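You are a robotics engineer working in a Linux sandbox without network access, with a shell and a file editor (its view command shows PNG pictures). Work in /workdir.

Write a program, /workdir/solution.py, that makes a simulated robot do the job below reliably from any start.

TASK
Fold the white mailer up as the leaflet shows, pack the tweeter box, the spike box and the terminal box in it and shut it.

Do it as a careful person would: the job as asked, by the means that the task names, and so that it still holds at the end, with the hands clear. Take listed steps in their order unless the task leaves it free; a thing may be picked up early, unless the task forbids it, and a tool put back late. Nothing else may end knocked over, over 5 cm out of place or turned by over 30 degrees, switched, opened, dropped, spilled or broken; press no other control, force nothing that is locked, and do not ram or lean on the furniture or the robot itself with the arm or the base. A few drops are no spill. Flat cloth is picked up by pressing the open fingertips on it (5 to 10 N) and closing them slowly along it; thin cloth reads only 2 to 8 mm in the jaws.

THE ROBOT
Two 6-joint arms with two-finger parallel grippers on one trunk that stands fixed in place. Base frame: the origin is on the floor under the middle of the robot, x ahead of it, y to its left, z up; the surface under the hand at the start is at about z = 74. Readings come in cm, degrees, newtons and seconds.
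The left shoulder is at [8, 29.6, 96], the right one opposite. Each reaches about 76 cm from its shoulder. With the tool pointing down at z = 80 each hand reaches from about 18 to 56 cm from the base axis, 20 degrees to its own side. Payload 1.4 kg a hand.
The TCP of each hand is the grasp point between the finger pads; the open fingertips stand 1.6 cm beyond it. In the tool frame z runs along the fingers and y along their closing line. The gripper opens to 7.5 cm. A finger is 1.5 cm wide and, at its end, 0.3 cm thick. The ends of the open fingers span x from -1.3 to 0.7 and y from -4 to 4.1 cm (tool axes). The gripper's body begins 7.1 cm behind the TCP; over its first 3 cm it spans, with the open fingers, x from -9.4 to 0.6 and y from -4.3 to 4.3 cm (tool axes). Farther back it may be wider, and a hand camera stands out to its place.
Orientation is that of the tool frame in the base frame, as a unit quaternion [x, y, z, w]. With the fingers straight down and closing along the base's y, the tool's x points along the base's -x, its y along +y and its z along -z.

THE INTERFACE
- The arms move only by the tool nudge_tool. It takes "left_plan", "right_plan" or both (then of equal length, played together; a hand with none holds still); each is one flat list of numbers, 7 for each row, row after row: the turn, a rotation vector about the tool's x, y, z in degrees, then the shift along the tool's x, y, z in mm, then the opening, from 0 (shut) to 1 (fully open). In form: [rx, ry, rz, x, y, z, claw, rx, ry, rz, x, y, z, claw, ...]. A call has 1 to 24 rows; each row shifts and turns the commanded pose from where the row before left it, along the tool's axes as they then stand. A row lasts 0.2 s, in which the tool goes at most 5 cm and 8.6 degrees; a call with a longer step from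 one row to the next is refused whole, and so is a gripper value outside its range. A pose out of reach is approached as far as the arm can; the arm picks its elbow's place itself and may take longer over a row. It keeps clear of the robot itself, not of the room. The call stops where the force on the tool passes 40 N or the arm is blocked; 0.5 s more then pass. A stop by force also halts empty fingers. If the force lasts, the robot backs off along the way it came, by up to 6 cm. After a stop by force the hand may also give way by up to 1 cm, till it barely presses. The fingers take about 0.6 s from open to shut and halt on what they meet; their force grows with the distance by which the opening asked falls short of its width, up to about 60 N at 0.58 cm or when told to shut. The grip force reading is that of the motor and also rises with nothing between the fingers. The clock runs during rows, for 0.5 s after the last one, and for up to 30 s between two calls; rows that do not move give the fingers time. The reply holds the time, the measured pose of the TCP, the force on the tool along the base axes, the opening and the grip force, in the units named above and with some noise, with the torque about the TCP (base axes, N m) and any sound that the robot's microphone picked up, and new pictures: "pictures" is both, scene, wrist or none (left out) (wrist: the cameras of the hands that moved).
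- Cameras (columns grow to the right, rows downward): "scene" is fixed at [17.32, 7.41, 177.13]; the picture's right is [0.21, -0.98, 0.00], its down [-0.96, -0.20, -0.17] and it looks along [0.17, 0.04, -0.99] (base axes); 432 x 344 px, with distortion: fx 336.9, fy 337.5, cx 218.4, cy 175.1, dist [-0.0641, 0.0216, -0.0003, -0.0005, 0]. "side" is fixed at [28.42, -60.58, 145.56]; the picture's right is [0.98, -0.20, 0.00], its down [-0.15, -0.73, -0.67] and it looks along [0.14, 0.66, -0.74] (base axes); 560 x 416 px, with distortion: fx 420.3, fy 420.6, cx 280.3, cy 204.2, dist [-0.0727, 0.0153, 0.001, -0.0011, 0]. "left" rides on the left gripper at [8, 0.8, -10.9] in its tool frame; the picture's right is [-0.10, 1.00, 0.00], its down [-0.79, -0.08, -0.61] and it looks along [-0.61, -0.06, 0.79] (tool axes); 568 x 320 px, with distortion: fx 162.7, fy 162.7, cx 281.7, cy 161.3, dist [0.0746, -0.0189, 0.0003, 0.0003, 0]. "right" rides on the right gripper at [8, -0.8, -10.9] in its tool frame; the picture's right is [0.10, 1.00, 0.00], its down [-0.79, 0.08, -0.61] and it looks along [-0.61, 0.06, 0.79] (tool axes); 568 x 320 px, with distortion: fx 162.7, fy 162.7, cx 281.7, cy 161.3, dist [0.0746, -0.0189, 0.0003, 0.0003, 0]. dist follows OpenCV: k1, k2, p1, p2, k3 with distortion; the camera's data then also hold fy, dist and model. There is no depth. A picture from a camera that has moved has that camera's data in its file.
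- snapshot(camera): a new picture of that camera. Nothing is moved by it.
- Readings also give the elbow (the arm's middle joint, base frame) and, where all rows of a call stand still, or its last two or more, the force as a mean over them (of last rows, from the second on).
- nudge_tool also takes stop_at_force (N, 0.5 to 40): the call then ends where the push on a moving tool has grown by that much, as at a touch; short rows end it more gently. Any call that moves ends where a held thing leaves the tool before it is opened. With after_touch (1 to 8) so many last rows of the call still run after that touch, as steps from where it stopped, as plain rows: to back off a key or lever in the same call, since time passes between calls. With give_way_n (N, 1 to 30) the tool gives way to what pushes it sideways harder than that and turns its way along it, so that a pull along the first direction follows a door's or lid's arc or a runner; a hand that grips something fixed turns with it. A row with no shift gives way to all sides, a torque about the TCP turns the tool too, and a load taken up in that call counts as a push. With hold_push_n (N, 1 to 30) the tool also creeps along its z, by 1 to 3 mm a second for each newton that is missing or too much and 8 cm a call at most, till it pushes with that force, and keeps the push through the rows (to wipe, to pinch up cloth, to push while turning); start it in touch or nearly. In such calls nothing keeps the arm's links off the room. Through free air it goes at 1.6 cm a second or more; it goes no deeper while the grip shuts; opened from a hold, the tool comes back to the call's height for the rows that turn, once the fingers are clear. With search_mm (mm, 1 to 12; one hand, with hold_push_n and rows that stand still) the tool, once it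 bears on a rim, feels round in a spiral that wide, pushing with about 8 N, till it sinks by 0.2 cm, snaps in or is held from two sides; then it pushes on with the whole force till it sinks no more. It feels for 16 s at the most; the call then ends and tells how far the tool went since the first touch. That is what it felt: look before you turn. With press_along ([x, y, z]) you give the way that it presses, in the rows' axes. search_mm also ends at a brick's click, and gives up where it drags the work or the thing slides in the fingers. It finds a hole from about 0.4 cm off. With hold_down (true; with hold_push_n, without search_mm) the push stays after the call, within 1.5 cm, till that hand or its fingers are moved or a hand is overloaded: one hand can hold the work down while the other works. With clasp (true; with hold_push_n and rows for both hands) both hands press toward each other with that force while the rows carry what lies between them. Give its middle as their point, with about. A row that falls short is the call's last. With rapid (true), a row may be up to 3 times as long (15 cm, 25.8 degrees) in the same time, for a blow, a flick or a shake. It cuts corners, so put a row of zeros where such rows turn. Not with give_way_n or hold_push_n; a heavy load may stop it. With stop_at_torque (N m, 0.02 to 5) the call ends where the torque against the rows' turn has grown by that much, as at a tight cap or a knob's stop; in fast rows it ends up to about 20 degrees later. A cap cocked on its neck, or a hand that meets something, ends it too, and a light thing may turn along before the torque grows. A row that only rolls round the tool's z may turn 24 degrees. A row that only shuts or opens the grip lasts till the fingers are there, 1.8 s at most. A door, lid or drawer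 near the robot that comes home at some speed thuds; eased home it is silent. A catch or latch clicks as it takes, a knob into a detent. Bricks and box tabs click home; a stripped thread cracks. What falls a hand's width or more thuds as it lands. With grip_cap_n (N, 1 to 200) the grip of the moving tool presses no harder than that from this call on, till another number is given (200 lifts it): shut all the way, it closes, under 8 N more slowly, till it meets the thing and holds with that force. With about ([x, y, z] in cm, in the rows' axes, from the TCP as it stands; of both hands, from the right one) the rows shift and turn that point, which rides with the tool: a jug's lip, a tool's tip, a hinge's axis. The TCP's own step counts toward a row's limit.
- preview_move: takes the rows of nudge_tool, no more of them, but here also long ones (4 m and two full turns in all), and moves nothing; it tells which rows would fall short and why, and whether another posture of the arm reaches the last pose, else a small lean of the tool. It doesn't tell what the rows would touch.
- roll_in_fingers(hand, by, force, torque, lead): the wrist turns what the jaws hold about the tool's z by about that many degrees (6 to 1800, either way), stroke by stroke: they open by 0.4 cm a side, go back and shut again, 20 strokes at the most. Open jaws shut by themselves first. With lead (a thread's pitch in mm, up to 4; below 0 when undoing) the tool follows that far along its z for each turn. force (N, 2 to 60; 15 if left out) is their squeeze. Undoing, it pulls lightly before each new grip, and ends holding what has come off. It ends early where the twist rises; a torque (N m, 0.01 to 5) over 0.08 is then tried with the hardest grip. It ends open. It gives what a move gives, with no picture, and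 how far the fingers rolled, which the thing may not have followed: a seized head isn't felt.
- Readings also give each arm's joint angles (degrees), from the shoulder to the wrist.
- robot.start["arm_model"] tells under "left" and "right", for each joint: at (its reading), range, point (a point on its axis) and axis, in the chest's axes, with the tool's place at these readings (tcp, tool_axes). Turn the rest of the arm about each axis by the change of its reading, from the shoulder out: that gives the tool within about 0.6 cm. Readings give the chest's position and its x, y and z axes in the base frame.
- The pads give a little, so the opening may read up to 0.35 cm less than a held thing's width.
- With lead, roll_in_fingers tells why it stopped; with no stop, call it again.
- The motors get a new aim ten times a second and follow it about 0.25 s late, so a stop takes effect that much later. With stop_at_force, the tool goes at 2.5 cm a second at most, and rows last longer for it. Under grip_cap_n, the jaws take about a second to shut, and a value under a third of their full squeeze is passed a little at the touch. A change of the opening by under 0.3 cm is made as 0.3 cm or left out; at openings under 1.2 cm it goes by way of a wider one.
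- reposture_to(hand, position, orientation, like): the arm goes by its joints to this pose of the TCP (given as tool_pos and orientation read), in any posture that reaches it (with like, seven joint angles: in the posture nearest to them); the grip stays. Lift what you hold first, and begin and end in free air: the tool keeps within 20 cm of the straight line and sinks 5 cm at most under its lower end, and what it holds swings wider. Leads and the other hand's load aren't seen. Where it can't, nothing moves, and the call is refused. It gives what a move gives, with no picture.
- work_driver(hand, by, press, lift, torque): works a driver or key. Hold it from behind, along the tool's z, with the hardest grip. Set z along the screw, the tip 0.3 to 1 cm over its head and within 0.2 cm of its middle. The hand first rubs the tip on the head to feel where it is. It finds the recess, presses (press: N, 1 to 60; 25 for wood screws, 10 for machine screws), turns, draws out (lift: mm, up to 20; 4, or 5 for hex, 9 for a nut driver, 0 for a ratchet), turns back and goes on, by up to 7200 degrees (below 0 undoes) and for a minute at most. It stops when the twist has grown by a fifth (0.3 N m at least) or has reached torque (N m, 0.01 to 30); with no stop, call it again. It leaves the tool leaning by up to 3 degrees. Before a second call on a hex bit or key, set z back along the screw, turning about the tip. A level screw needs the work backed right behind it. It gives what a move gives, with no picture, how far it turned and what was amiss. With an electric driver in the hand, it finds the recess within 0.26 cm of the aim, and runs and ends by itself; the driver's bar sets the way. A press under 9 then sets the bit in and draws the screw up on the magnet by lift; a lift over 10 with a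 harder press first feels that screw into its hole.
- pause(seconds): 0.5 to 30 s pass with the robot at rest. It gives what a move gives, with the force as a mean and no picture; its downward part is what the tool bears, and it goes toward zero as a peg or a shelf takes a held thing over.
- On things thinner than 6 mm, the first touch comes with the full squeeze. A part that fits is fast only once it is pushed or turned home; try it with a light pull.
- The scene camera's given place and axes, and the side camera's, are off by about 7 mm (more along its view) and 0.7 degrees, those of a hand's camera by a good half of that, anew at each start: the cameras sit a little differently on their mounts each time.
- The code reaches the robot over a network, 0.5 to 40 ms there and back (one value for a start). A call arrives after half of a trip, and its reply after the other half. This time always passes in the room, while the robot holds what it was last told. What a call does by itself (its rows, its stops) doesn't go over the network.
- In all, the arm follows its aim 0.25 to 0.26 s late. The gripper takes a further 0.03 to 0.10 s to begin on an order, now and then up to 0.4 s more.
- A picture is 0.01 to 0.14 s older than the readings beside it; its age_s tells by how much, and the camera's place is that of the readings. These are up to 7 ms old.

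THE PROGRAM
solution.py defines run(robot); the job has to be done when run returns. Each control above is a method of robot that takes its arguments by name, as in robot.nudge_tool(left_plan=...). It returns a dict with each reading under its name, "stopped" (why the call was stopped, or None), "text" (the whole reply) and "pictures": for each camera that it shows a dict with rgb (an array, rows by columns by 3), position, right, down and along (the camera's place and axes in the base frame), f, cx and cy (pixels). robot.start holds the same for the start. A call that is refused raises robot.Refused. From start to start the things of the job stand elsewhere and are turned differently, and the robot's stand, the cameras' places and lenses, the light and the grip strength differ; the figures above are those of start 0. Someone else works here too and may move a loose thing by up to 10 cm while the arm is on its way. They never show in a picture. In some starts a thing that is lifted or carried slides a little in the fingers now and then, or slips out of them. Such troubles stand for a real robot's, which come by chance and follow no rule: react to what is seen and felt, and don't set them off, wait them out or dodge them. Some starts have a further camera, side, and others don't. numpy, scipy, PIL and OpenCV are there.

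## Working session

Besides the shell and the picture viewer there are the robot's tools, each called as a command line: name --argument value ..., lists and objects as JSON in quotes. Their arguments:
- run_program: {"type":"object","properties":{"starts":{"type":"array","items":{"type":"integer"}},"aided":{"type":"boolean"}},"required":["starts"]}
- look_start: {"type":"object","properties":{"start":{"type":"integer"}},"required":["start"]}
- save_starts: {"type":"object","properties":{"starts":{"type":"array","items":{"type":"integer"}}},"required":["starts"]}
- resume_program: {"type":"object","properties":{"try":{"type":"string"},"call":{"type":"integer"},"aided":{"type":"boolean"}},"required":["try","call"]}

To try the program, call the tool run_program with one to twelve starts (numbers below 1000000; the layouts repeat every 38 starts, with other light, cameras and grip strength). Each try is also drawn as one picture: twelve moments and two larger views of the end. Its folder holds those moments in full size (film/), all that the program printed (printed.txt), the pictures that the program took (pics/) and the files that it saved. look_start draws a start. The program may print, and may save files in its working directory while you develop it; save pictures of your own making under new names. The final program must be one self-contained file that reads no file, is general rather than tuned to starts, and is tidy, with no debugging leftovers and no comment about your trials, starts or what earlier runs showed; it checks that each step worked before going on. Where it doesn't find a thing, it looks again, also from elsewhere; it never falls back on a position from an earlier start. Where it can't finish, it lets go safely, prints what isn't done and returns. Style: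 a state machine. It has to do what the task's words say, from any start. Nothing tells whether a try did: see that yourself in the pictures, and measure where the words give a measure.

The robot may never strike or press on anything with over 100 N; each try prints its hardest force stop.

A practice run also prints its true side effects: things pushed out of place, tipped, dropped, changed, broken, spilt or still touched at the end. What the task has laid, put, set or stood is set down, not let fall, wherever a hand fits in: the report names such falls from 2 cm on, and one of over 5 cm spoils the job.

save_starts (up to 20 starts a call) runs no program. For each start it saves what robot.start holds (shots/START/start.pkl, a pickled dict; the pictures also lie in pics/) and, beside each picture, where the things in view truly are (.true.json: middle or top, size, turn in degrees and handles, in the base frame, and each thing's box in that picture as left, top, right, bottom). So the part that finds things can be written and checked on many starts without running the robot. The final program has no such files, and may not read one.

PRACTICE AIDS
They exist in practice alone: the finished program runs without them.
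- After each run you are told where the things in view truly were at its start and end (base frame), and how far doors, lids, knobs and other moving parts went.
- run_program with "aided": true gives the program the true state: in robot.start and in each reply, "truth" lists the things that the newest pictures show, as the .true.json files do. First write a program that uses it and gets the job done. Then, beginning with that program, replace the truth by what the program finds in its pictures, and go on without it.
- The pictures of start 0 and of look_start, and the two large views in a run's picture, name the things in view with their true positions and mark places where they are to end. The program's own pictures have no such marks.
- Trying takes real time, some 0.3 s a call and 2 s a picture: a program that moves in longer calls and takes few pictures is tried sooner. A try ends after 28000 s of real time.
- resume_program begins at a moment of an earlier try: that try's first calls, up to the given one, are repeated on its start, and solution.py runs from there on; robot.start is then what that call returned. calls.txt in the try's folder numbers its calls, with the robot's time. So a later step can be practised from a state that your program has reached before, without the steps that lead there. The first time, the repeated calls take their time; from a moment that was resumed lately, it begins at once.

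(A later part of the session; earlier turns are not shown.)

```bash
cd /workdir; ./o.sh 084; wc -l src/*.py exp/harness.py; cat dev.sh o.sh mk.sh
```

```text
== 084_start0
#0 survey table 12.5 -38.5 68.5 (36.0 -3.0 0) (26.3 12.9 -56) ['scene', 'side'] #76 park spike right (53.0 -32.0 -2) #114 park terminal right (61.0 -25.0 5) #138 turn_blank >>140 stopped in row 6 (left hand): the force on the tool passed its limit at 40 N #153 raise_front front=18 #173 raise_back lid=11 #193 stand_back back=87 lid=-18 LbE=-37 #217 stand_front >>227 right OOR would meet the other arm; short by 1.1 2 front=90 back=83 LfE=-36 RfE=-36 RbE=-37 moved (0.1 0.4 -0) #238 slide moved (0.6 -1.0 2) #254 turn_ears right RfE=88 RbE=88 moved (-0.0 0.2 1) #281 turn_ears left LfE=88 LbE=85 #308 roll_side right front=86 back=88 LbE=88 Rinner=25 >>326 stopped in row 7 (right hand): the force on the tool passed its limit at 40 N >>331 stopped in row 6 (right hand): the force on the tool passed its limit at 47 N front=90 back=84 Router=90 Rtop=90 Rinner=4 moved (-9.3 0.2 20) #351 slide Router=15 Rtop=93 moved (-0.5 0.3 1) #367 roll_side right back=81 Rinner=25 Rinner=17 #410 roll_side right RfE=103 Router=3 Rtop=140 Rinner=39 #441 roll_side right RfE=88 Router=9 GIVE UP roll side failed again and again t=630 real 746 
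== 084_start2
#0 survey table 14.5 -54.5 53.5 (36.0 -3.0 0) (29.3 -2.2 -64) ['scene', 'side'] #73 park spike right (43.0 -45.0 -22) #105 park tweeter left (32.0 44.0 28) >>111 left OOR would meet the robot's body; short by 0.7 0 >>112 left OOR would meet the robot's body; short by 2.6 0 >>113 left OOR would meet the robot's body; short by 2.7 0 park: the tweeter box is not in the fingers #136 park tweeter left (32.0 44.0 28) >>142 left OOR would meet the robot's body; short by 0.9 0 >>143 left OOR would meet the robot's body; short by 2.7 0 >>144 left OOR would meet the robot's body; short by 2.6 0 park: the tweeter box is not in the fingers #167 park tweeter left (32.0 44.0 28) >>173 left OOR would meet the robot's body; short by 0.9 0 >>174 left OOR would meet the robot's body; short by 2.4 0 >>175 left OOR would meet the robot's body; short by 2.5 0 park: the tweeter box is not in the fingers #198 park tweeter left (32.0 44.0 28) >>204 left OOR would meet the robot's body; short by 1.1 0 >>205 left OOR would meet the robot's body; short by 2.5 0 >>206 left OOR would meet the robot's body; short by 2.6 0 park: the tweeter box is not in the fingers GIVE UP park failed again and again t=173 real 229 
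== 084_start21
#0 survey table 16.5 -33.5 73.5 (38.0 -3.0 0) (27.5 14.3 -121) ['scene', 'side'] #84 park spike right (34.0 -2.0 45) #119 park spike right (61.0 -29.0 1) #155 turn_blank >>159 stopped in row 6 (right hand): was blocked (hand on something outside); the commanded pose is now the measured one moved (-14.7 12.4 -83) #182 turn_blank >>187 right OOR would meet the other arm; short by 0.5 0 moved (-10.5 0.1 -45) #219 park terminal right (39.0 -2.0 40) #263 park terminal left (46.0 46.0 22) #287 turn_blank >>291 stopped in row 5 (right hand): was blocked (hand on something outside); the commanded pose is now the measured one moved (-8.8 2.6 -30) #302 turn_blank moved (-0.3 -2.1 -5) #317 raise_front front=20 #337 raise_back lid=11 #357 stand_back back=84 lid=-18 LbE=-38 #381 stand_front >>391 right OOR would meet the other arm; short by 0.8 2 front=86 LfE=-21 RfE=-21 #402 slide RbE=-38 moved (1.8 -1.7 2) #418 slide moved (0.5 -1.0 0) #434 turn_ears right RfE=89 RbE=85 #461 turn_ears left LfE=91 LbE=85 #488 roll_side right back=89 LbE=89 Rinner=25 >>506 the right forearm leant on something, up to 23 N >>506 stopped in row 9 (right hand): was blocked; the commanded pose is now the measured one >>519 stopped in row 2 (right hand): the force on the tool passed its limit at 40 N front=82 back=82 LfE=67 Louter=-8 RbE=90 Router=90 Rtop=68 Rinner=112 moved (19.0 -3.4 -0) #531 slide LfE=39 Louter=-4 Rtop=63 Rinner=117 moved (19.5 -4.6 -2) #547 slide LbE=92 Louter=-14 moved (19.4 -5.3 -0) GIVE UP slide failed again and again t=653 real 822 
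== 084_start23
#0 survey table 31.5 -39.5 68.5 (42.0 -3.0 0) (50.1 17.2 42) ['scene', 'side'] #73 park spike right (59.0 -33.0 -3) #103 park terminal right (51.0 -2.0 32) moved (0.3 0.3 0) #149 park terminal left (57.0 44.0 15) #174 turn_blank moved (5.2 -2.4 16) #189 turn_blank moved (1.8 -0.5 7) #203 turn_blank moved (0.7 -3.0 4) #217 turn_blank moved (0.7 -3.1 5) GIVE UP turn blank failed again and again t=220 real 293 
== 084_start30
#0 survey table 27.5 -49.5 58.5 (40.0 -3.0 0) (41.2 -1.5 -80) ['scene', 'side'] #58 draw spike sp now (67.0 -43.6 -69) #73 park spike right (56.0 -43.0 -15) #113 park tweeter left (55.0 35.0 6) #139 turn_blank moved (0.4 3.8 -43) #154 turn_blank moved (0.6 2.8 -6) #169 turn_blank moved (-0.0 0.4 -2) #183 raise_front front=18 #203 raise_back lid=11 #223 stand_back back=87 lid=-20 LbE=-39 RbE=-39 #247 stand_front front=88 back=84 LfE=-32 RfE=-32 #268 slide moved (1.1 -0.8 1) #284 turn_ears right RfE=87 RbE=85 #311 turn_ears left LfE=90 LbE=85 #338 roll_side right front=85 back=89 LbE=88 Rinner=25 >>356 stopped in row 8 (right hand): the force on the tool passed its limit at 40 N >>361 right OOR would meet the other arm; short by 0.9 5 >>363 right OOR would meet the other arm; short by 0.7 3 >>364 right OOR would meet the other arm; short by 0.7 3 >>365 right OOR would meet the other arm; short by 0.7 2 >>366 right OOR would meet the other arm; short by 0.8 1 >>367 right OOR would meet the other arm; short by 0.8 1 >>368 right OOR would meet the other arm; short by 0.7 1 >>369 right OOR would meet the other arm; short by 1.0 6 Router=44 moved (-3.6 0.2 -3) #381 slide moved (-0.5 -0.8 -0) #397 roll_side right >>406 stopped in row 7 (right hand): the force on the tool passed its limit at 40 N >>408 stopped in row 8 (right hand): the force on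 the tool passed its limit at 40 N >>409 stopped in row 3 (right hand): the held thing left the tool; the commanded pose is now the measured one Router=49 Rtop=17 Rinner=67 moved (-0.7 4.6 18) #426 slide moved (0.3 0.4 1) #442 roll_side right >>453 stopped in row 8 (right hand): the force on the tool passed its limit at 40 N >>456 stopped in row 3 (right hand): was blocked (hand on the other arm); the commanded pose is now the measured one >>457 stopped in row 23 (right hand): was blocked (hand on something outside); the commanded pose is now the measured one >>458 stopped in row 24 (right hand): was blocked (hand on something outside); the commanded pose is now the measured one >>459 stopped in row 24 (right hand): was blocked (hand on something outside); the commanded pose is now the measured one >>460 stopped in row 24 (right hand): was blocked (hand on something outside); the commanded pose is now the measured one RfE=84 Router=39 Rtop=12 Rinner=52 moved (-1.2 4.1 11) #474 slide moved (-0.2 1.1 1) #491 roll_side right >>502 stopped in row 8 (right hand): the force on the tool passed its limit at 47 N >>504 stopped in row 13 (right hand): was blocked (hand on something outside); the commanded pose is now the measured one >>505 stopped in row 21 (right hand): was blocked (hand on something outside); the commanded pose is now the measured one >>506 stopped in row 22 (right hand): was blocked (hand on something outside); the commanded pose is now the measured one >>507 stopped in row 24 (right hand): was blocked (hand on something outside); the commanded pose is now the measured one >>508 stopped in row 24 (right hand): was blocked; the commanded pose is now the measured one back=86 Router=90 Rtop=90 Rinner=66 moved (-3.8 4.4 30) GIVE UP slide failed again and again t=756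 real 903 
== 084_start33
#0 survey table 22.5 -39.5 67.5 (40.0 -3.0 0) (39.7 6.7 -112) ['scene', 'side'] #77 park spike right (59.0 -33.0 -3) #113 park terminal right (31.0 -35.0 -11) #136 turn_blank moved (-3.3 3.7 -22) #151 turn_blank moved (0.6 -0.6 1) #165 raise_front front=19 #185 raise_back lid=10 #205 stand_back >>216 the right forearm leant on something, up to 4 N back=88 lid=-18 LbE=-37 #229 stand_front >>236 right OOR would meet the other arm; short by 0.7 2 >>237 right OOR would meet the other arm; short by 3.3 7 >>239 right OOR would meet the other arm; short by 1.2 2 front=68 back=82 RbE=-37 moved (0.0 4.0 -1) #250 stand_front >>257 right OOR would meet the other arm; short by 1.0 3 >>258 right OOR would meet the other arm; short by 2.6 6 >>260 right OOR would meet the other arm; short by 1.2 4 front=71 moved (-0.4 4.4 -6) #271 stand_front >>278 right OOR would meet the other arm; short by 1.0 2 >>281 right OOR would meet the other arm; short by 0.9 1 front=85 #293 slide LfE=-40 LbE=-34 RfE=-40 moved (0.4 -0.0 0) #310 turn_ears right RfE=-69 RbE=76 #337 turn_ears right RfE=-73 #358 turn_ears right #379 turn_ears right GIVE UP turn ears failed again and again t=527 real 622 
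== 084_start6
#0 survey table 21.5 -44.5 63.5 (40.0 -3.0 0) (46.5 3.4 -144) ['scene', 'side'] #72 park spike right (31.0 -39.0 -20) #108 park terminal right (55.0 -36.0 -7) #131 turn_blank moved (0.2 4.1 -16) #147 turn_blank moved (0.3 -0.1 -0) #161 raise_front front=21 #181 raise_back lid=10 #201 stand_back back=86 lid=-17 LbE=-35 RbE=-35 #225 stand_front >>232 right OOR would meet the other arm; short by 0.9 2 >>235 right OOR would meet the other arm; short by 0.4 1 front=95 back=83 LfE=-39 RfE=-39 moved (-0.2 0.9 2) #246 slide moved (0.6 0.0 -0) #262 turn_ears right RfE=71 RbE=4 #289 turn_ears right #322 park spike right (30.0 -40.0 -23) #347 turn_ears right RbE=76 #368 turn_ears left LfE=88 LbE=85 #395 roll_side right front=90 back=87 Rinner=25 >>417 stopped in row 1 (right hand): the force on the tool passed its limit at 40 N >>424 stopped in row 3 (right hand): was blocked (hand on something outside); the commanded pose is now the measured one >>425 stopped in row 24 (right hand): was blocked (hand on something outside); the commanded pose is now the measured one RfE=79 Router=48 Rtop=39 Rinner=17 moved (2.1 -6.3 -5) #439 slide RfE=86 Router=42 moved (-0.0 -0.9 -0) #456 roll_side right >>467 right OOR can't take that pose from this posture; short by 0.0 5 >>469 stopped in row 6 (right hand): the force on the tool passed its limit at 43 N >>470 stopped in row 8 (right hand): the force on the tool passed its limit at 44 N >>471 stopped in row 8 (right hand): the force on the tool passed its limit at 47 N >>472 stopped in row 9 (right hand): the force on the tool passed its limit at 42 N >>473 stopped in row 9 (right hand): the force on the tool passed its limit at 44 N >>474 stopped in row 10 (right hand): the force on the tool passed its limit at 43 N RfE=75 Router=50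 Rtop=16 Rinner=73 moved (-0.8 4.0 24) #487 slide RfE=84 Router=40 moved (0.8 0.0 1) #503 roll_side right >>514 stopped in row 8 (right hand): the force on the tool passed its limit at 46 N >>517 the left forearm leant on something, up to 9 N LfE=71 RfE=79 RbE=94 Router=47 moved (3.5 2.7 4) #529 slide RfE=84 Router=42 moved (1.5 0.3 -1) #545 roll_side right >>551 stopped in row 7 (right hand): the force on the tool passed its limit at 40 N >>556 right OOR would meet the other arm; short by 0.6 3 >>558 right OOR would meet the other arm; short by 0.8 3 >>559 right OOR would meet the other arm; short by 0.8 1 >>560 right OOR would meet the other arm; short by 0.7 1 >>561 right OOR would meet the other arm; short by 0.7 1 >>562 right OOR would meet the other arm; short by 0.8 1 >>563 right OOR would meet the other arm; short by 0.9 1 >>564 right OOR would meet the other arm; short by 1.0 6 RfE=77 Router=23 Rinner=77 moved (-2.3 0.6 0) GIVE UP roll side failed again and again t=779 real 942 
== 084_start9
#0 survey table 14.5 -39.5 68.5 (36.0 -3.0 0) (35.5 2.7 -39) ['scene', 'side'] #91 park spike right (30.0 -34.0 -9) #127 park terminal right (59.0 -33.0 -3) #164 park tweeter left (42.0 46.0 24) >>174 stopped in row 8 (left hand): the held thing left the tool; the commanded pose is now the measured one park: the tweeter box is not in the fingers tw now (34.3 33.9 34) #200 park tweeter left (42.0 46.0 24) #224 turn_blank moved (2.2 7.7 -16) #238 turn_blank moved (0.2 0.7 1) #252 raise_front front=18 #272 raise_back lid=10 #292 stand_back back=86 lid=-19 LbE=-36 RbE=-36 #316 stand_front >>323 right OOR would meet the other arm; short by 0.7 2 >>324 right OOR would meet the other arm; short by 1.7 4 >>326 right OOR would meet the other arm; short by 1.9 2 front=75 back=82 moved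 (-0.1 4.1 -0) #337 slide LbE=-31 moved (-0.2 -1.4 1) #353 turn_ears right RfE=90 RbE=85 #380 turn_ears left LfE=89 LbE=91 #407 roll_side right back=87 RbE=92 Rinner=25 >>430 stopped in row 9 (right hand): the force on the tool passed its limit at 40 N >>435 stopped in row 15 (left hand): was blocked (hand on something outside); the commanded pose is now the measured one RfE=86 Router=51 Rtop=25 Rinner=70 moved (8.7 2.6 10) #462 park spike right (31.0 -35.0 -11) #485 slide LfE=71 moved (1.7 -0.7 1) #501 slide moved (1.7 -1.4 1) #517 slide Router=48 moved (1.1 -1.5 1) GIVE UP slide failed again and again t=593 real 691 
   82 src/calib.py
   71 src/eyes.py
  254 src/fold.py
   65 src/goods.py
  259 src/job.py
  175 src/kin.py
  107 src/lid.py
   60 src/mailer.py
  141 src/outline.py
  209 src/pack.py
   85 src/plan.py
  222 src/rig.py
   54 src/table.py
  107 src/view.py
   97 exp/harness.py
 1988 total
#!/bin/bash
# dev.sh ['python settings']
cd /workdir; (cd src; cat kin.py calib.py mailer.py view.py outline.py $(ls track.py 2>/dev/null) rig.py eyes.py table.py goods.py fold.py lid.py plan.py pack.py job.py; cat ../exp/harness.py; echo "$1") > solution.py; python3 -m py_compile solution.py; python3 -m pyflakes solution.py 2>/dev/null | head
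#!/bin/bash
# o.sh [RUN]: out.txt of the newest (or given) run, all starts, compact
r=${1:-$(ls /workdir/runs | tail -1 | cut -c1-3)}
for d in /workdir/runs/$r*; do echo "== $(basename $d)"; python3 - $d/out.txt <<'P'
import sys,re
t=open(sys.argv[1]).read()
t=re.sub(r' hand out of reach,\s*: row [\d, ]+\(row \d+: ',' OOR ',t); t=re.sub(r'the arm |cm and |\.0 degrees\)?|degrees\)?','',t)
print(re.sub(r' +',' ',t.replace('\n',' ')).replace(' #','\n#') if len(sys.argv)>2 else re.sub(r' +',' ',t.replace('\n',' ')))
P
done
#!/bin/bash
cd /workdir; cat "$@" > solution.py; python3 -m py_compile solution.py
```

```bash
cd /workdir; cat src/mailer.py src/fold.py
```

```text
CARD = 0.3
SIDES = {"left": -1, "right": 1}


def blank_panels():
    """The flat blank, in cm about the middle of its base, y toward the lid: parent, hinge point, way out, outline."""
    def across(half, y0, y1):
        return [(-half, y0), (half, y0), (half, y1), (-half, y1)]

    tuck = [(8.7, 24.66), (8.7, 29.0), (8.45, 30.05), (7.5, 31.03), (6.4, 31.3)]
    panels = {
        "base": (None, None, None, across(10.33, -5.9, 5.9)),
        "front": ("base", (0, -5.9), -Y, across(9.99, -13.15, -5.9)),
        "back": ("base", (0, 5.9), Y, across(9.99, 5.9, 13.22)),
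        "lid": ("back", (0, 13.22), Y, across(9.22, 13.22, 24.66)),
        "tuck": ("lid", (0, 24.66), Y, tuck + [(-x, y) for x, y in tuck[::-1]]),
    }
    ear = [(9.99, 6.15), (15.35, 6.15), (15.35, 11.35), (12.8, 12.8), (9.99, 12.95)]
    right = {
        "front ear": ("front", (9.99, -9.6), [(x, -y) for x, y in ear[::-1]]),
        "back ear": ("back", (9.99, 9.6), ear),
        "outer": ("base", (10.33, 0), [(10.33, -6.02), (17.63, -6.02), (17.63, 6.02), (10.33, 6.02)]),
        "top": ("outer", (17.63, 0), [(17.63, -6.02), (18.31, -5.6), (18.31, 5.6), (17.63, 6.02)]),
        "inner": ("top", (18.31, 0), [(18.31, -5.6), (25.3, -5.3), (25.3, 5.3), (18.31, 5.6)]),
        "wing": ("lid", (9.22, 18.8), [(9.22, 13.5), (10.9, 13.96), (12.2, 14.6), (13.55, 15.8), (15.5, 18.3),
                                      (15.5, 21.7), (9.22, 23.95)]),
    }
    for side, s in SIDES.items():
        for name, (parent, (px, py), outline) in right.items():
            parent = f"{side} {parent}" if parent in right else parent
            panels[f"{side} {name}"] = (parent, (s * px, py), s * X, [(s * x, y) for x, y in outline[::s]])
    return panels


PANELS = blank_panels()
OUTLINES = {name: np.array([(x, y, CARD / 2) for x, y in panel[3]]) for name, panel in PANELS.items()}
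CORNERS = np.vstack(list(OUTLINES.values()))


def panel_frames(folds):
    """For fold angles (degrees, 0 flat), the motion that takes each panel from the flat blank to its place."""
    frames = {}
    for name, (parent, point, out, _) in PANELS.items():
        if parent is None:
            frames[name] = np.eye(4)
        elif folds.get(name):
            frames[name] = frames[parent] @ hinge((*point, CARD / 2), np.cross(out, Z), folds[name])
        else:
            frames[name] = frames[parent]
    return frames


def depth_inside(outline, points):
    """How far points lie inside a convex outline (below 0 outside)."""
    a = outline[:, :2]
    edge = np.roll(a, -1, 0) - a
    inward = np.c_[-edge[:, 1], edge[:, 0]] / np.linalg.norm(edge, axis=1)[:, None]
    return (np.asarray(points)[..., :2] @ inward.T - (a * inward).sum(1)).min(-1)


HAND_AT = {side_sign: hand for hand, side_sign in SIDES.items()}
PALM = (0.3, 0.0, -7.1)
REST = frame(aimed(leaning(X, 10), -X), [35, 29, 95])


def cos_sin(degrees):
    return math.cos(math.radians(degrees)), math.sin(math.radians(degrees))


def rest(rig, *hands, by_way_of=()):
    """Takes hands, shut, to where they are clear of the mailer and their cameras see it."""
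    rig.travel({hand: [*by_way_of, inverse(rig.work) @ mirrored(REST, hand)] for hand in hands}, 0)


def lift_off(rig, hand, height):
    here = rig.pose(hand)
    rig.move({hand: [here, shifted(here, z=height)]}, step=2)


def hold(rig, hand, T, force):
    """Sets shut fingers down at a pose and leaves them pushing there with a force."""
    rig.move({hand: shifted(T, z=0.8)}, step=1.5)
    rig.settle(hand, shifted(T, z=0.8), 1, 0.3)
    lag = rig.lag(hand) * [1, 1, 0]
    rig.move({hand: [shifted(T, *lag), shifted(rig.pushing(hand, T, force), *lag)]}, step=0.6)


def hold_base(rig, hand, x, y, R, force, by_way_of=()):
    T = standing([x, y, CARD], R)
    rig.travel({hand: [*by_way_of, shifted(T, z=4)]}, 0)
    hold(rig, hand, T, force)


class Crease:
    """A fold line through a point, and the flap that turns up about it."""

    def __init__(self, x, y, out, length):
        self.point, self.out, self.length = np.array([x, y, CARD / 2]), out, length

    def along(self, angle):
        return np.dot(cos_sin(angle), [self.out, Z])

    def ahead(self, angle):
        return self.along(angle + 90)

    def at(self, angle, radius, off):
        return self.point + self.along(angle) * radius + self.ahead(angle) * off


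def pry(rig, hand, crease, camera_side, press, lift, top, give, tilt=7.0, opening=JAWS):
    """Lifts a flat flap by pressing one fingertip against its cut edge; gives the height at which the table was felt."""
    def turned(angle):
        return aimed(leaning(-crease.out, tilt - give * angle), camera_side)

    corner = (0, np.sign(turned(0)[:, 1] @ crease.out) * opening / 2)

    def at_edge(angle, beyond=0.0):
        return tip_at(crease.at(angle, crease.length + beyond, -0.1), turned(angle), corner)

    before = at_edge(0, 1.2)
    rig.travel({hand: [shifted(before, z=8), shifted(before, z=4)]}, opening)
    rig.move({hand: shifted(before, z=1)}, step=1.5)
    rig.settle(hand, shifted(before, z=1), 1, 0.2)
    lag = np.minimum(rig.lag(hand), [9, 9, 0])
    pressed = rig.pushing(hand, at_edge(0, -0.5), -crease.out * max(press, 7) - 2 * Z, corner)
    rig.move({hand: [shifted(before, *lag - 0.5 * Z), shifted(pressed, *lag)]}, step=0.5)
    off = np.clip(apply(rig.pose(hand), [*corner, TIP]) - crease.at(0, crease.length, -0.1), -0.8, 0.8)
    forces = {a: -crease.along(a) * press + crease.ahead(a) * (min(1.2, a - 2) + lift * min(1, a / 16)) for a in range(0, top + 1, 5)}
    rig.move({hand: [shifted(rig.pushing(hand, at_edge(a), force, corner), *off) for a, force in forces.items()]}, step=0.7)
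    here = rig.pose(hand)
    rig.move({hand: [here, shifted(here, *crease.along(top) * 2.2)]}, step=1.2)
    return off[2]


def pry_front(rig):
    """With the blank lying across and its lid to the left, raises the front wall enough for a finger."""
    hold_base(rig, "left", -3, 3.5, aimed(leaning(0.2 * X - Y, 38), -X), -27 * Z - 5 * Y)
    felt = pry(rig, "right", Crease(-3, -5.9, -Y, 7.25), -X, 13, 3.2, 40, 0.6)
    lift_off(rig, "left", 4)
    rest(rig, *HANDS)
    return felt


def hold_for_back(rig):
    hold_base(rig, "right", -3, -2.8, aimed(leaning(Y, 38), -X), -25 * Z + 4 * Y)


def pry_back(rig):
    """Raises back wall, lid and tuck together by the tuck's edge."""
    hold_for_back(rig)
    felt = pry(rig, "left", Crease(-3, 12.6, Y, 18.7), -X, 10, 1.1, 40, 0.7)
    lift_off(rig, "right", 4)
    rest(rig, *HANDS)
    return felt


def fold_back(rig, felt, raised):
    """Gets a finger under the lid, raises it, then breaks the back wall's crease far over so that it stays upright."""
    hand, crease = "left", Crease(-3, 5.9, Y, 7.3)

    def at(y, z, lean):
        return tip_at([-3, y, z + felt], aimed(leaning(-Y, lean), -X))

    def behind(angle, radius=5.5):
        return at(*crease.at(angle, radius, -0.3)[1:], np.interp(angle, [0, 30, 60, 90, 160], [50, 64, 66, 55, 30]))

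    hold_for_back(rig)
    if not raised:
        rig.travel({hand: [shifted(behind(2.5, 27), z=9), shifted(behind(2.5, 27.5), z=3)]}, 0)
        rig.move({hand: [behind(2.5, 27), behind(3, 23.5)]}, step=1.5)
        rig.move({hand: [behind(a, 22.5) for a in range(10, 111, 10)] + [behind(a, 21) for a in range(95, 49, -15)]}, step=3.5)
    else:
        rig.travel({hand: at(28, 9, 55)}, 0)
    rig.move({hand: [at(22, 8, 64), at(17, 4, 66)]}, step=3.5)
    rig.move({hand: [at(10.8, 2.7, 66), behind(45, 5.2), behind(58, 5.2)]}, step=1.5)
    rig.move({hand: [rig.pushing(hand, behind(a), crease.ahead(a) * np.interp(a, [60, 80, 130, 150, 160], [1.5, 3.5, 5, 18, 24]))
                     for a in range(70, 161, 10)]}, step=1.2)
    rig.call("pause", seconds=4)
    rig.move({hand: [behind(a) for a in range(150, 69, -20)] + [shifted(behind(70), y=7)]}, step=2)
    lift_off(rig, "right", 4)
    rest(rig, hand, by_way_of=[at(26, 9, 50)])
    rest(rig, "right")


ROUND_THE_LID = [standing([-14, 16, 23], aimed(leaning(X - Y, 35), -X)), standing([-14, 3, 23], aimed(leaning(X, 20), -X)),
                 standing([-4, 0.5, 14], aimed(-Z, -X))]


def fold_front(rig, felt):
    """Breaks the front wall's crease far over, just past the fingers that hold the base."""
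    hand, crease = "right", Crease(-1, -5.9, -Y, 7.25)

    def behind(angle, radius=5.3):
        return tip_at(crease.at(angle, radius, -0.3) + felt * Z, aimed(leaning(Y, np.interp(angle, [0, 90, 160], [52, 58, 42])), -X))

    hold_base(rig, "left", -4, 2.6, aimed(-Z, -X), -25 * Z - 3 * Y, ROUND_THE_LID)
    rig.travel({hand: [shifted(behind(8, 9), y=-3, z=5), behind(8, 9)]}, 0)
    rig.settle(hand, behind(8, 9), 1)
    rig.move({hand: [behind(9, 5.6)] + [rig.pushing(hand, behind(a), crease.ahead(a) * np.interp(a, [130, 150, 160], [3.5, 16, 20]))
                                        for a in range(20, 161, 10)]}, step=1.2)
    rig.call("pause", seconds=3)
    rig.move({hand: [behind(a) for a in range(150, 69, -20)] + [shifted(behind(70), y=-5)]}, step=2)
    here = rig.pose("left")
    rig.move({"left": [here, shifted(here, y=-1.5, z=3), shifted(here, y=-2, z=10)]}, step=2.5)
    rest(rig, "left", by_way_of=ROUND_THE_LID[::-1])
    rest(rig, hand, by_way_of=[standing([-1, -22, 12], aimed(leaning(Y, 30), -X))])


def slide_by_front_wall(rig, front, goal):
    """Takes the mailer by its standing front wall and slides it over the table to a pose."""
    hand, start = "left", rig.work
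    grip = tip_at(Crease(-5, -5.9, -Y, 7.25).at(front, 4.9, 0), aimed(leaning(X, 15), -X))
    way = ROUND_THE_LID[:2] if yaw_of(start) > -45 else []
    rig.travel({hand: [*way, shifted(grip, y=2, z=8), shifted(grip, z=4)]}, 4.5)
    rig.move({hand: grip}, step=1.5)
    rig.settle(hand, grip, 1, 0.2)
    rig.move({hand: 0}, grip_cap_n=200)
    held = rig.aim(hand)
    rig.move({hand: [inverse(start) @ blend(start, goal, (1 - cos_sin(a)[0]) / 2) @ held for a in range(9, 181, 9)]}, step=2.5, swing=8)
    rig.work = goal
    rig.move({hand: 4.5})
    lift_off(rig, hand, 7)
    rest(rig, hand, by_way_of=[shifted(rig.aim(hand), x=-12, y=-1, z=4)])


def over_the_tray(s):
    """A way for the hand opposite to side s to above the base."""
    return [standing([-s * 13, -3, 16], aimed(leaning(s * X, 10), -s * X - Y)),
            standing([-s * 4.5, 0, 11], aimed(leaning(s * X, 15), -s * X))]


def hold_for_side(rig, s):
    way = over_the_tray(s)
    hold_base(rig, HAND_AT[-s], -s * 4.5, -0.5, way[-1][:3, :3], -22 * Z + 3 * s * X, way)


def leave_the_tray(rig, s):
    lift_off(rig, HAND_AT[-s], 9)
    rest(rig, HAND_AT[-s], by_way_of=over_the_tray(s)[::-1])


def within_roll(rig, hand, T, limit=114):
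    """The pose rolled about the fingers' end by as much as the last joint asks."""
    def roll(pose):
        return rig.arms[hand].kin.solve(rig.as_read(hand, pose))[0][5]

    more = roll(T) - np.clip(roll(T), -limit, limit)
    return min((T @ hinge([0, 0, TIP], Z, k * more) for k in (1, -1)), key=lambda pose: abs(roll(pose))) if more else T


def fold_ear(rig, s, e):
    """Sweeps the ear on side s of the front (e = -1) or back wall (e = 1) inward and pinches it against that wall."""
    hand, pivot = HAND_AT[s], np.array([s * 9.99, e * 5.9, 2.5])

    def key(angle, outer=None, push=2.0):
        along, ahead = (np.dot(cos_sin(a), [s * X, -e * Y]) for a in (angle, angle + 90))
        point = pivot + along * np.interp(angle, [30, 75, 110, 150], [4.0, 3.6, 3.2, 3.0]) - 0.2 * ahead
        opening = max(0, (np.interp(angle, [110, 150], [7.6, 6.15]) if outer is None else outer) - e * point[1])
        R = aimed(leaning(-s * X, np.interp(angle, [60, 120], [42, 45])), Z)
        T = within_roll(rig, hand, tip_at(point + e * Y * opening / 2, R, (0.3, 0)))
        return rig.pushing(hand, T, ahead * push * np.interp(angle, [120, 150], [1, 0])), opening

    before = shifted(key(-50, push=0)[0], y=e * 2.5)
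    rig.travel({hand: shifted(before, x=s * 5.5, z=2.5)}, 0)
    rig.move({hand: before}, step=2)
    rig.move({hand: [key(a) for a in (*range(-50, 101, 15), 112, 124, 136, 148, 160, 160)]}, step=1.2, grip_cap_n=200)
    rig.call("pause", seconds=2)
    rig.move({hand: [key(a, 6.0, 0) for a in (145, 130, 115, 100, 85, 85)]}, step=1.2)
    T, opening = key(80, 7.2, 0)
    rig.move({hand: [(T, opening), shifted(T, x=s * 7, z=2)]}, step=2)


def pry_side(rig, s):
    return pry(rig, HAND_AT[s], Crease(s * 17.3, -2.5, s * X, 7.9), -Y, 8, 1.9, 55, 0.1, tilt=15, opening=4)


def roll_side(rig, s, felt):
    """Lifts a side wall with one finger, bends its inner part over the ears and pinches the two parts together."""
    hand = HAND_AT[s]

    def key(out, z, lean, opening, push_out=0.0, push_up=0.0):
        R = turn(X, 8) @ aimed(leaning(-s * X, lean), -Y)
        inner = (0, -np.sign(R[0, 1]) * s * opening / 2)
        return rig.pushing(hand, tip_at([s * out, -2.5, z + felt], R, inner), np.array([s * push_out, 0, push_up]), inner), opening

    rig.travel({hand: [key(29, 8, 35, 0)[0], key(27.5, 4, 45, 0)[0]]}, 0)
    rig.move({hand: [key(27.3, 0.3, 55, 0), key(25, 0.3, 56, 0), key(22.6, 0.4, 56, 0, -1.5), key(21, 2.7, 58, 0, -1, 0.5),
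                     key(19.2, 5.7, 60, 0, -1, 0.5), key(16.4, 8.6, 60, 0, -1, 0.5)]}, step=1.5)
    rig.move({hand: [key(13.1, 10.1, 56, 2.5, -1), key(10, 10.4, 48, 6, -1)]}, step=1)
    rig.move({hand: [key(8.2, 10, 44, 6.2, -1, -1), key(7.2, 9.1, 40, 5.6, -1.5, -1.5)]}, step=0.8)
    rig.move({hand: [key(6.7, 7.4, 27, 5, -1, -2), key(7.2, 5.4, 14, 3.8, -0.5, -2), key(8.1, 4.2, 5, 2.5, 0, -2),
                     key(8.4, 3.6, 0, 2.1, 0, -1)]}, step=0.8)
    rig.move({hand: [0] * 4}, grip_cap_n=200)


def lock_side(rig, s, felt):
    """With the doubled wall between the fingers, presses its top down with the palm; tells whether the tabs clicked."""
    hand, R = HAND_AT[s], turn(X, 38) @ aimed(-Z, -Y)
    x = s * np.clip(s * rig.tip(hand)[0], 9.5, 10.5)

    def palm(z, force=0.0):
        return rig.pushing(hand, frame(R, [x, -2.6, z + felt] - R @ PALM), -Z * force, PALM)

    rig.move({hand: [1.6] * 2 + [palm(9.3), palm(8.2, 3)]}, step=1.2)
    rig.move({hand: [1.02] * 3})
    for force in range(8, 36, 5):
        clicked = "click" in rig.move({hand: palm(8.0, force)}, step=0.8)["text"]
        if clicked or rig.force(hand)[2] > 31:
            break
    clicked |= "click" in rig.move({hand: [1.5] * 5 + [palm(9.5), 4.5, shifted(palm(9.5), z=7.5)]}, step=2)["text"]
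    rig.travel({hand: shifted(rig.aim(hand), x=s * 10, y=-2, z=2)})
    return clicked
```

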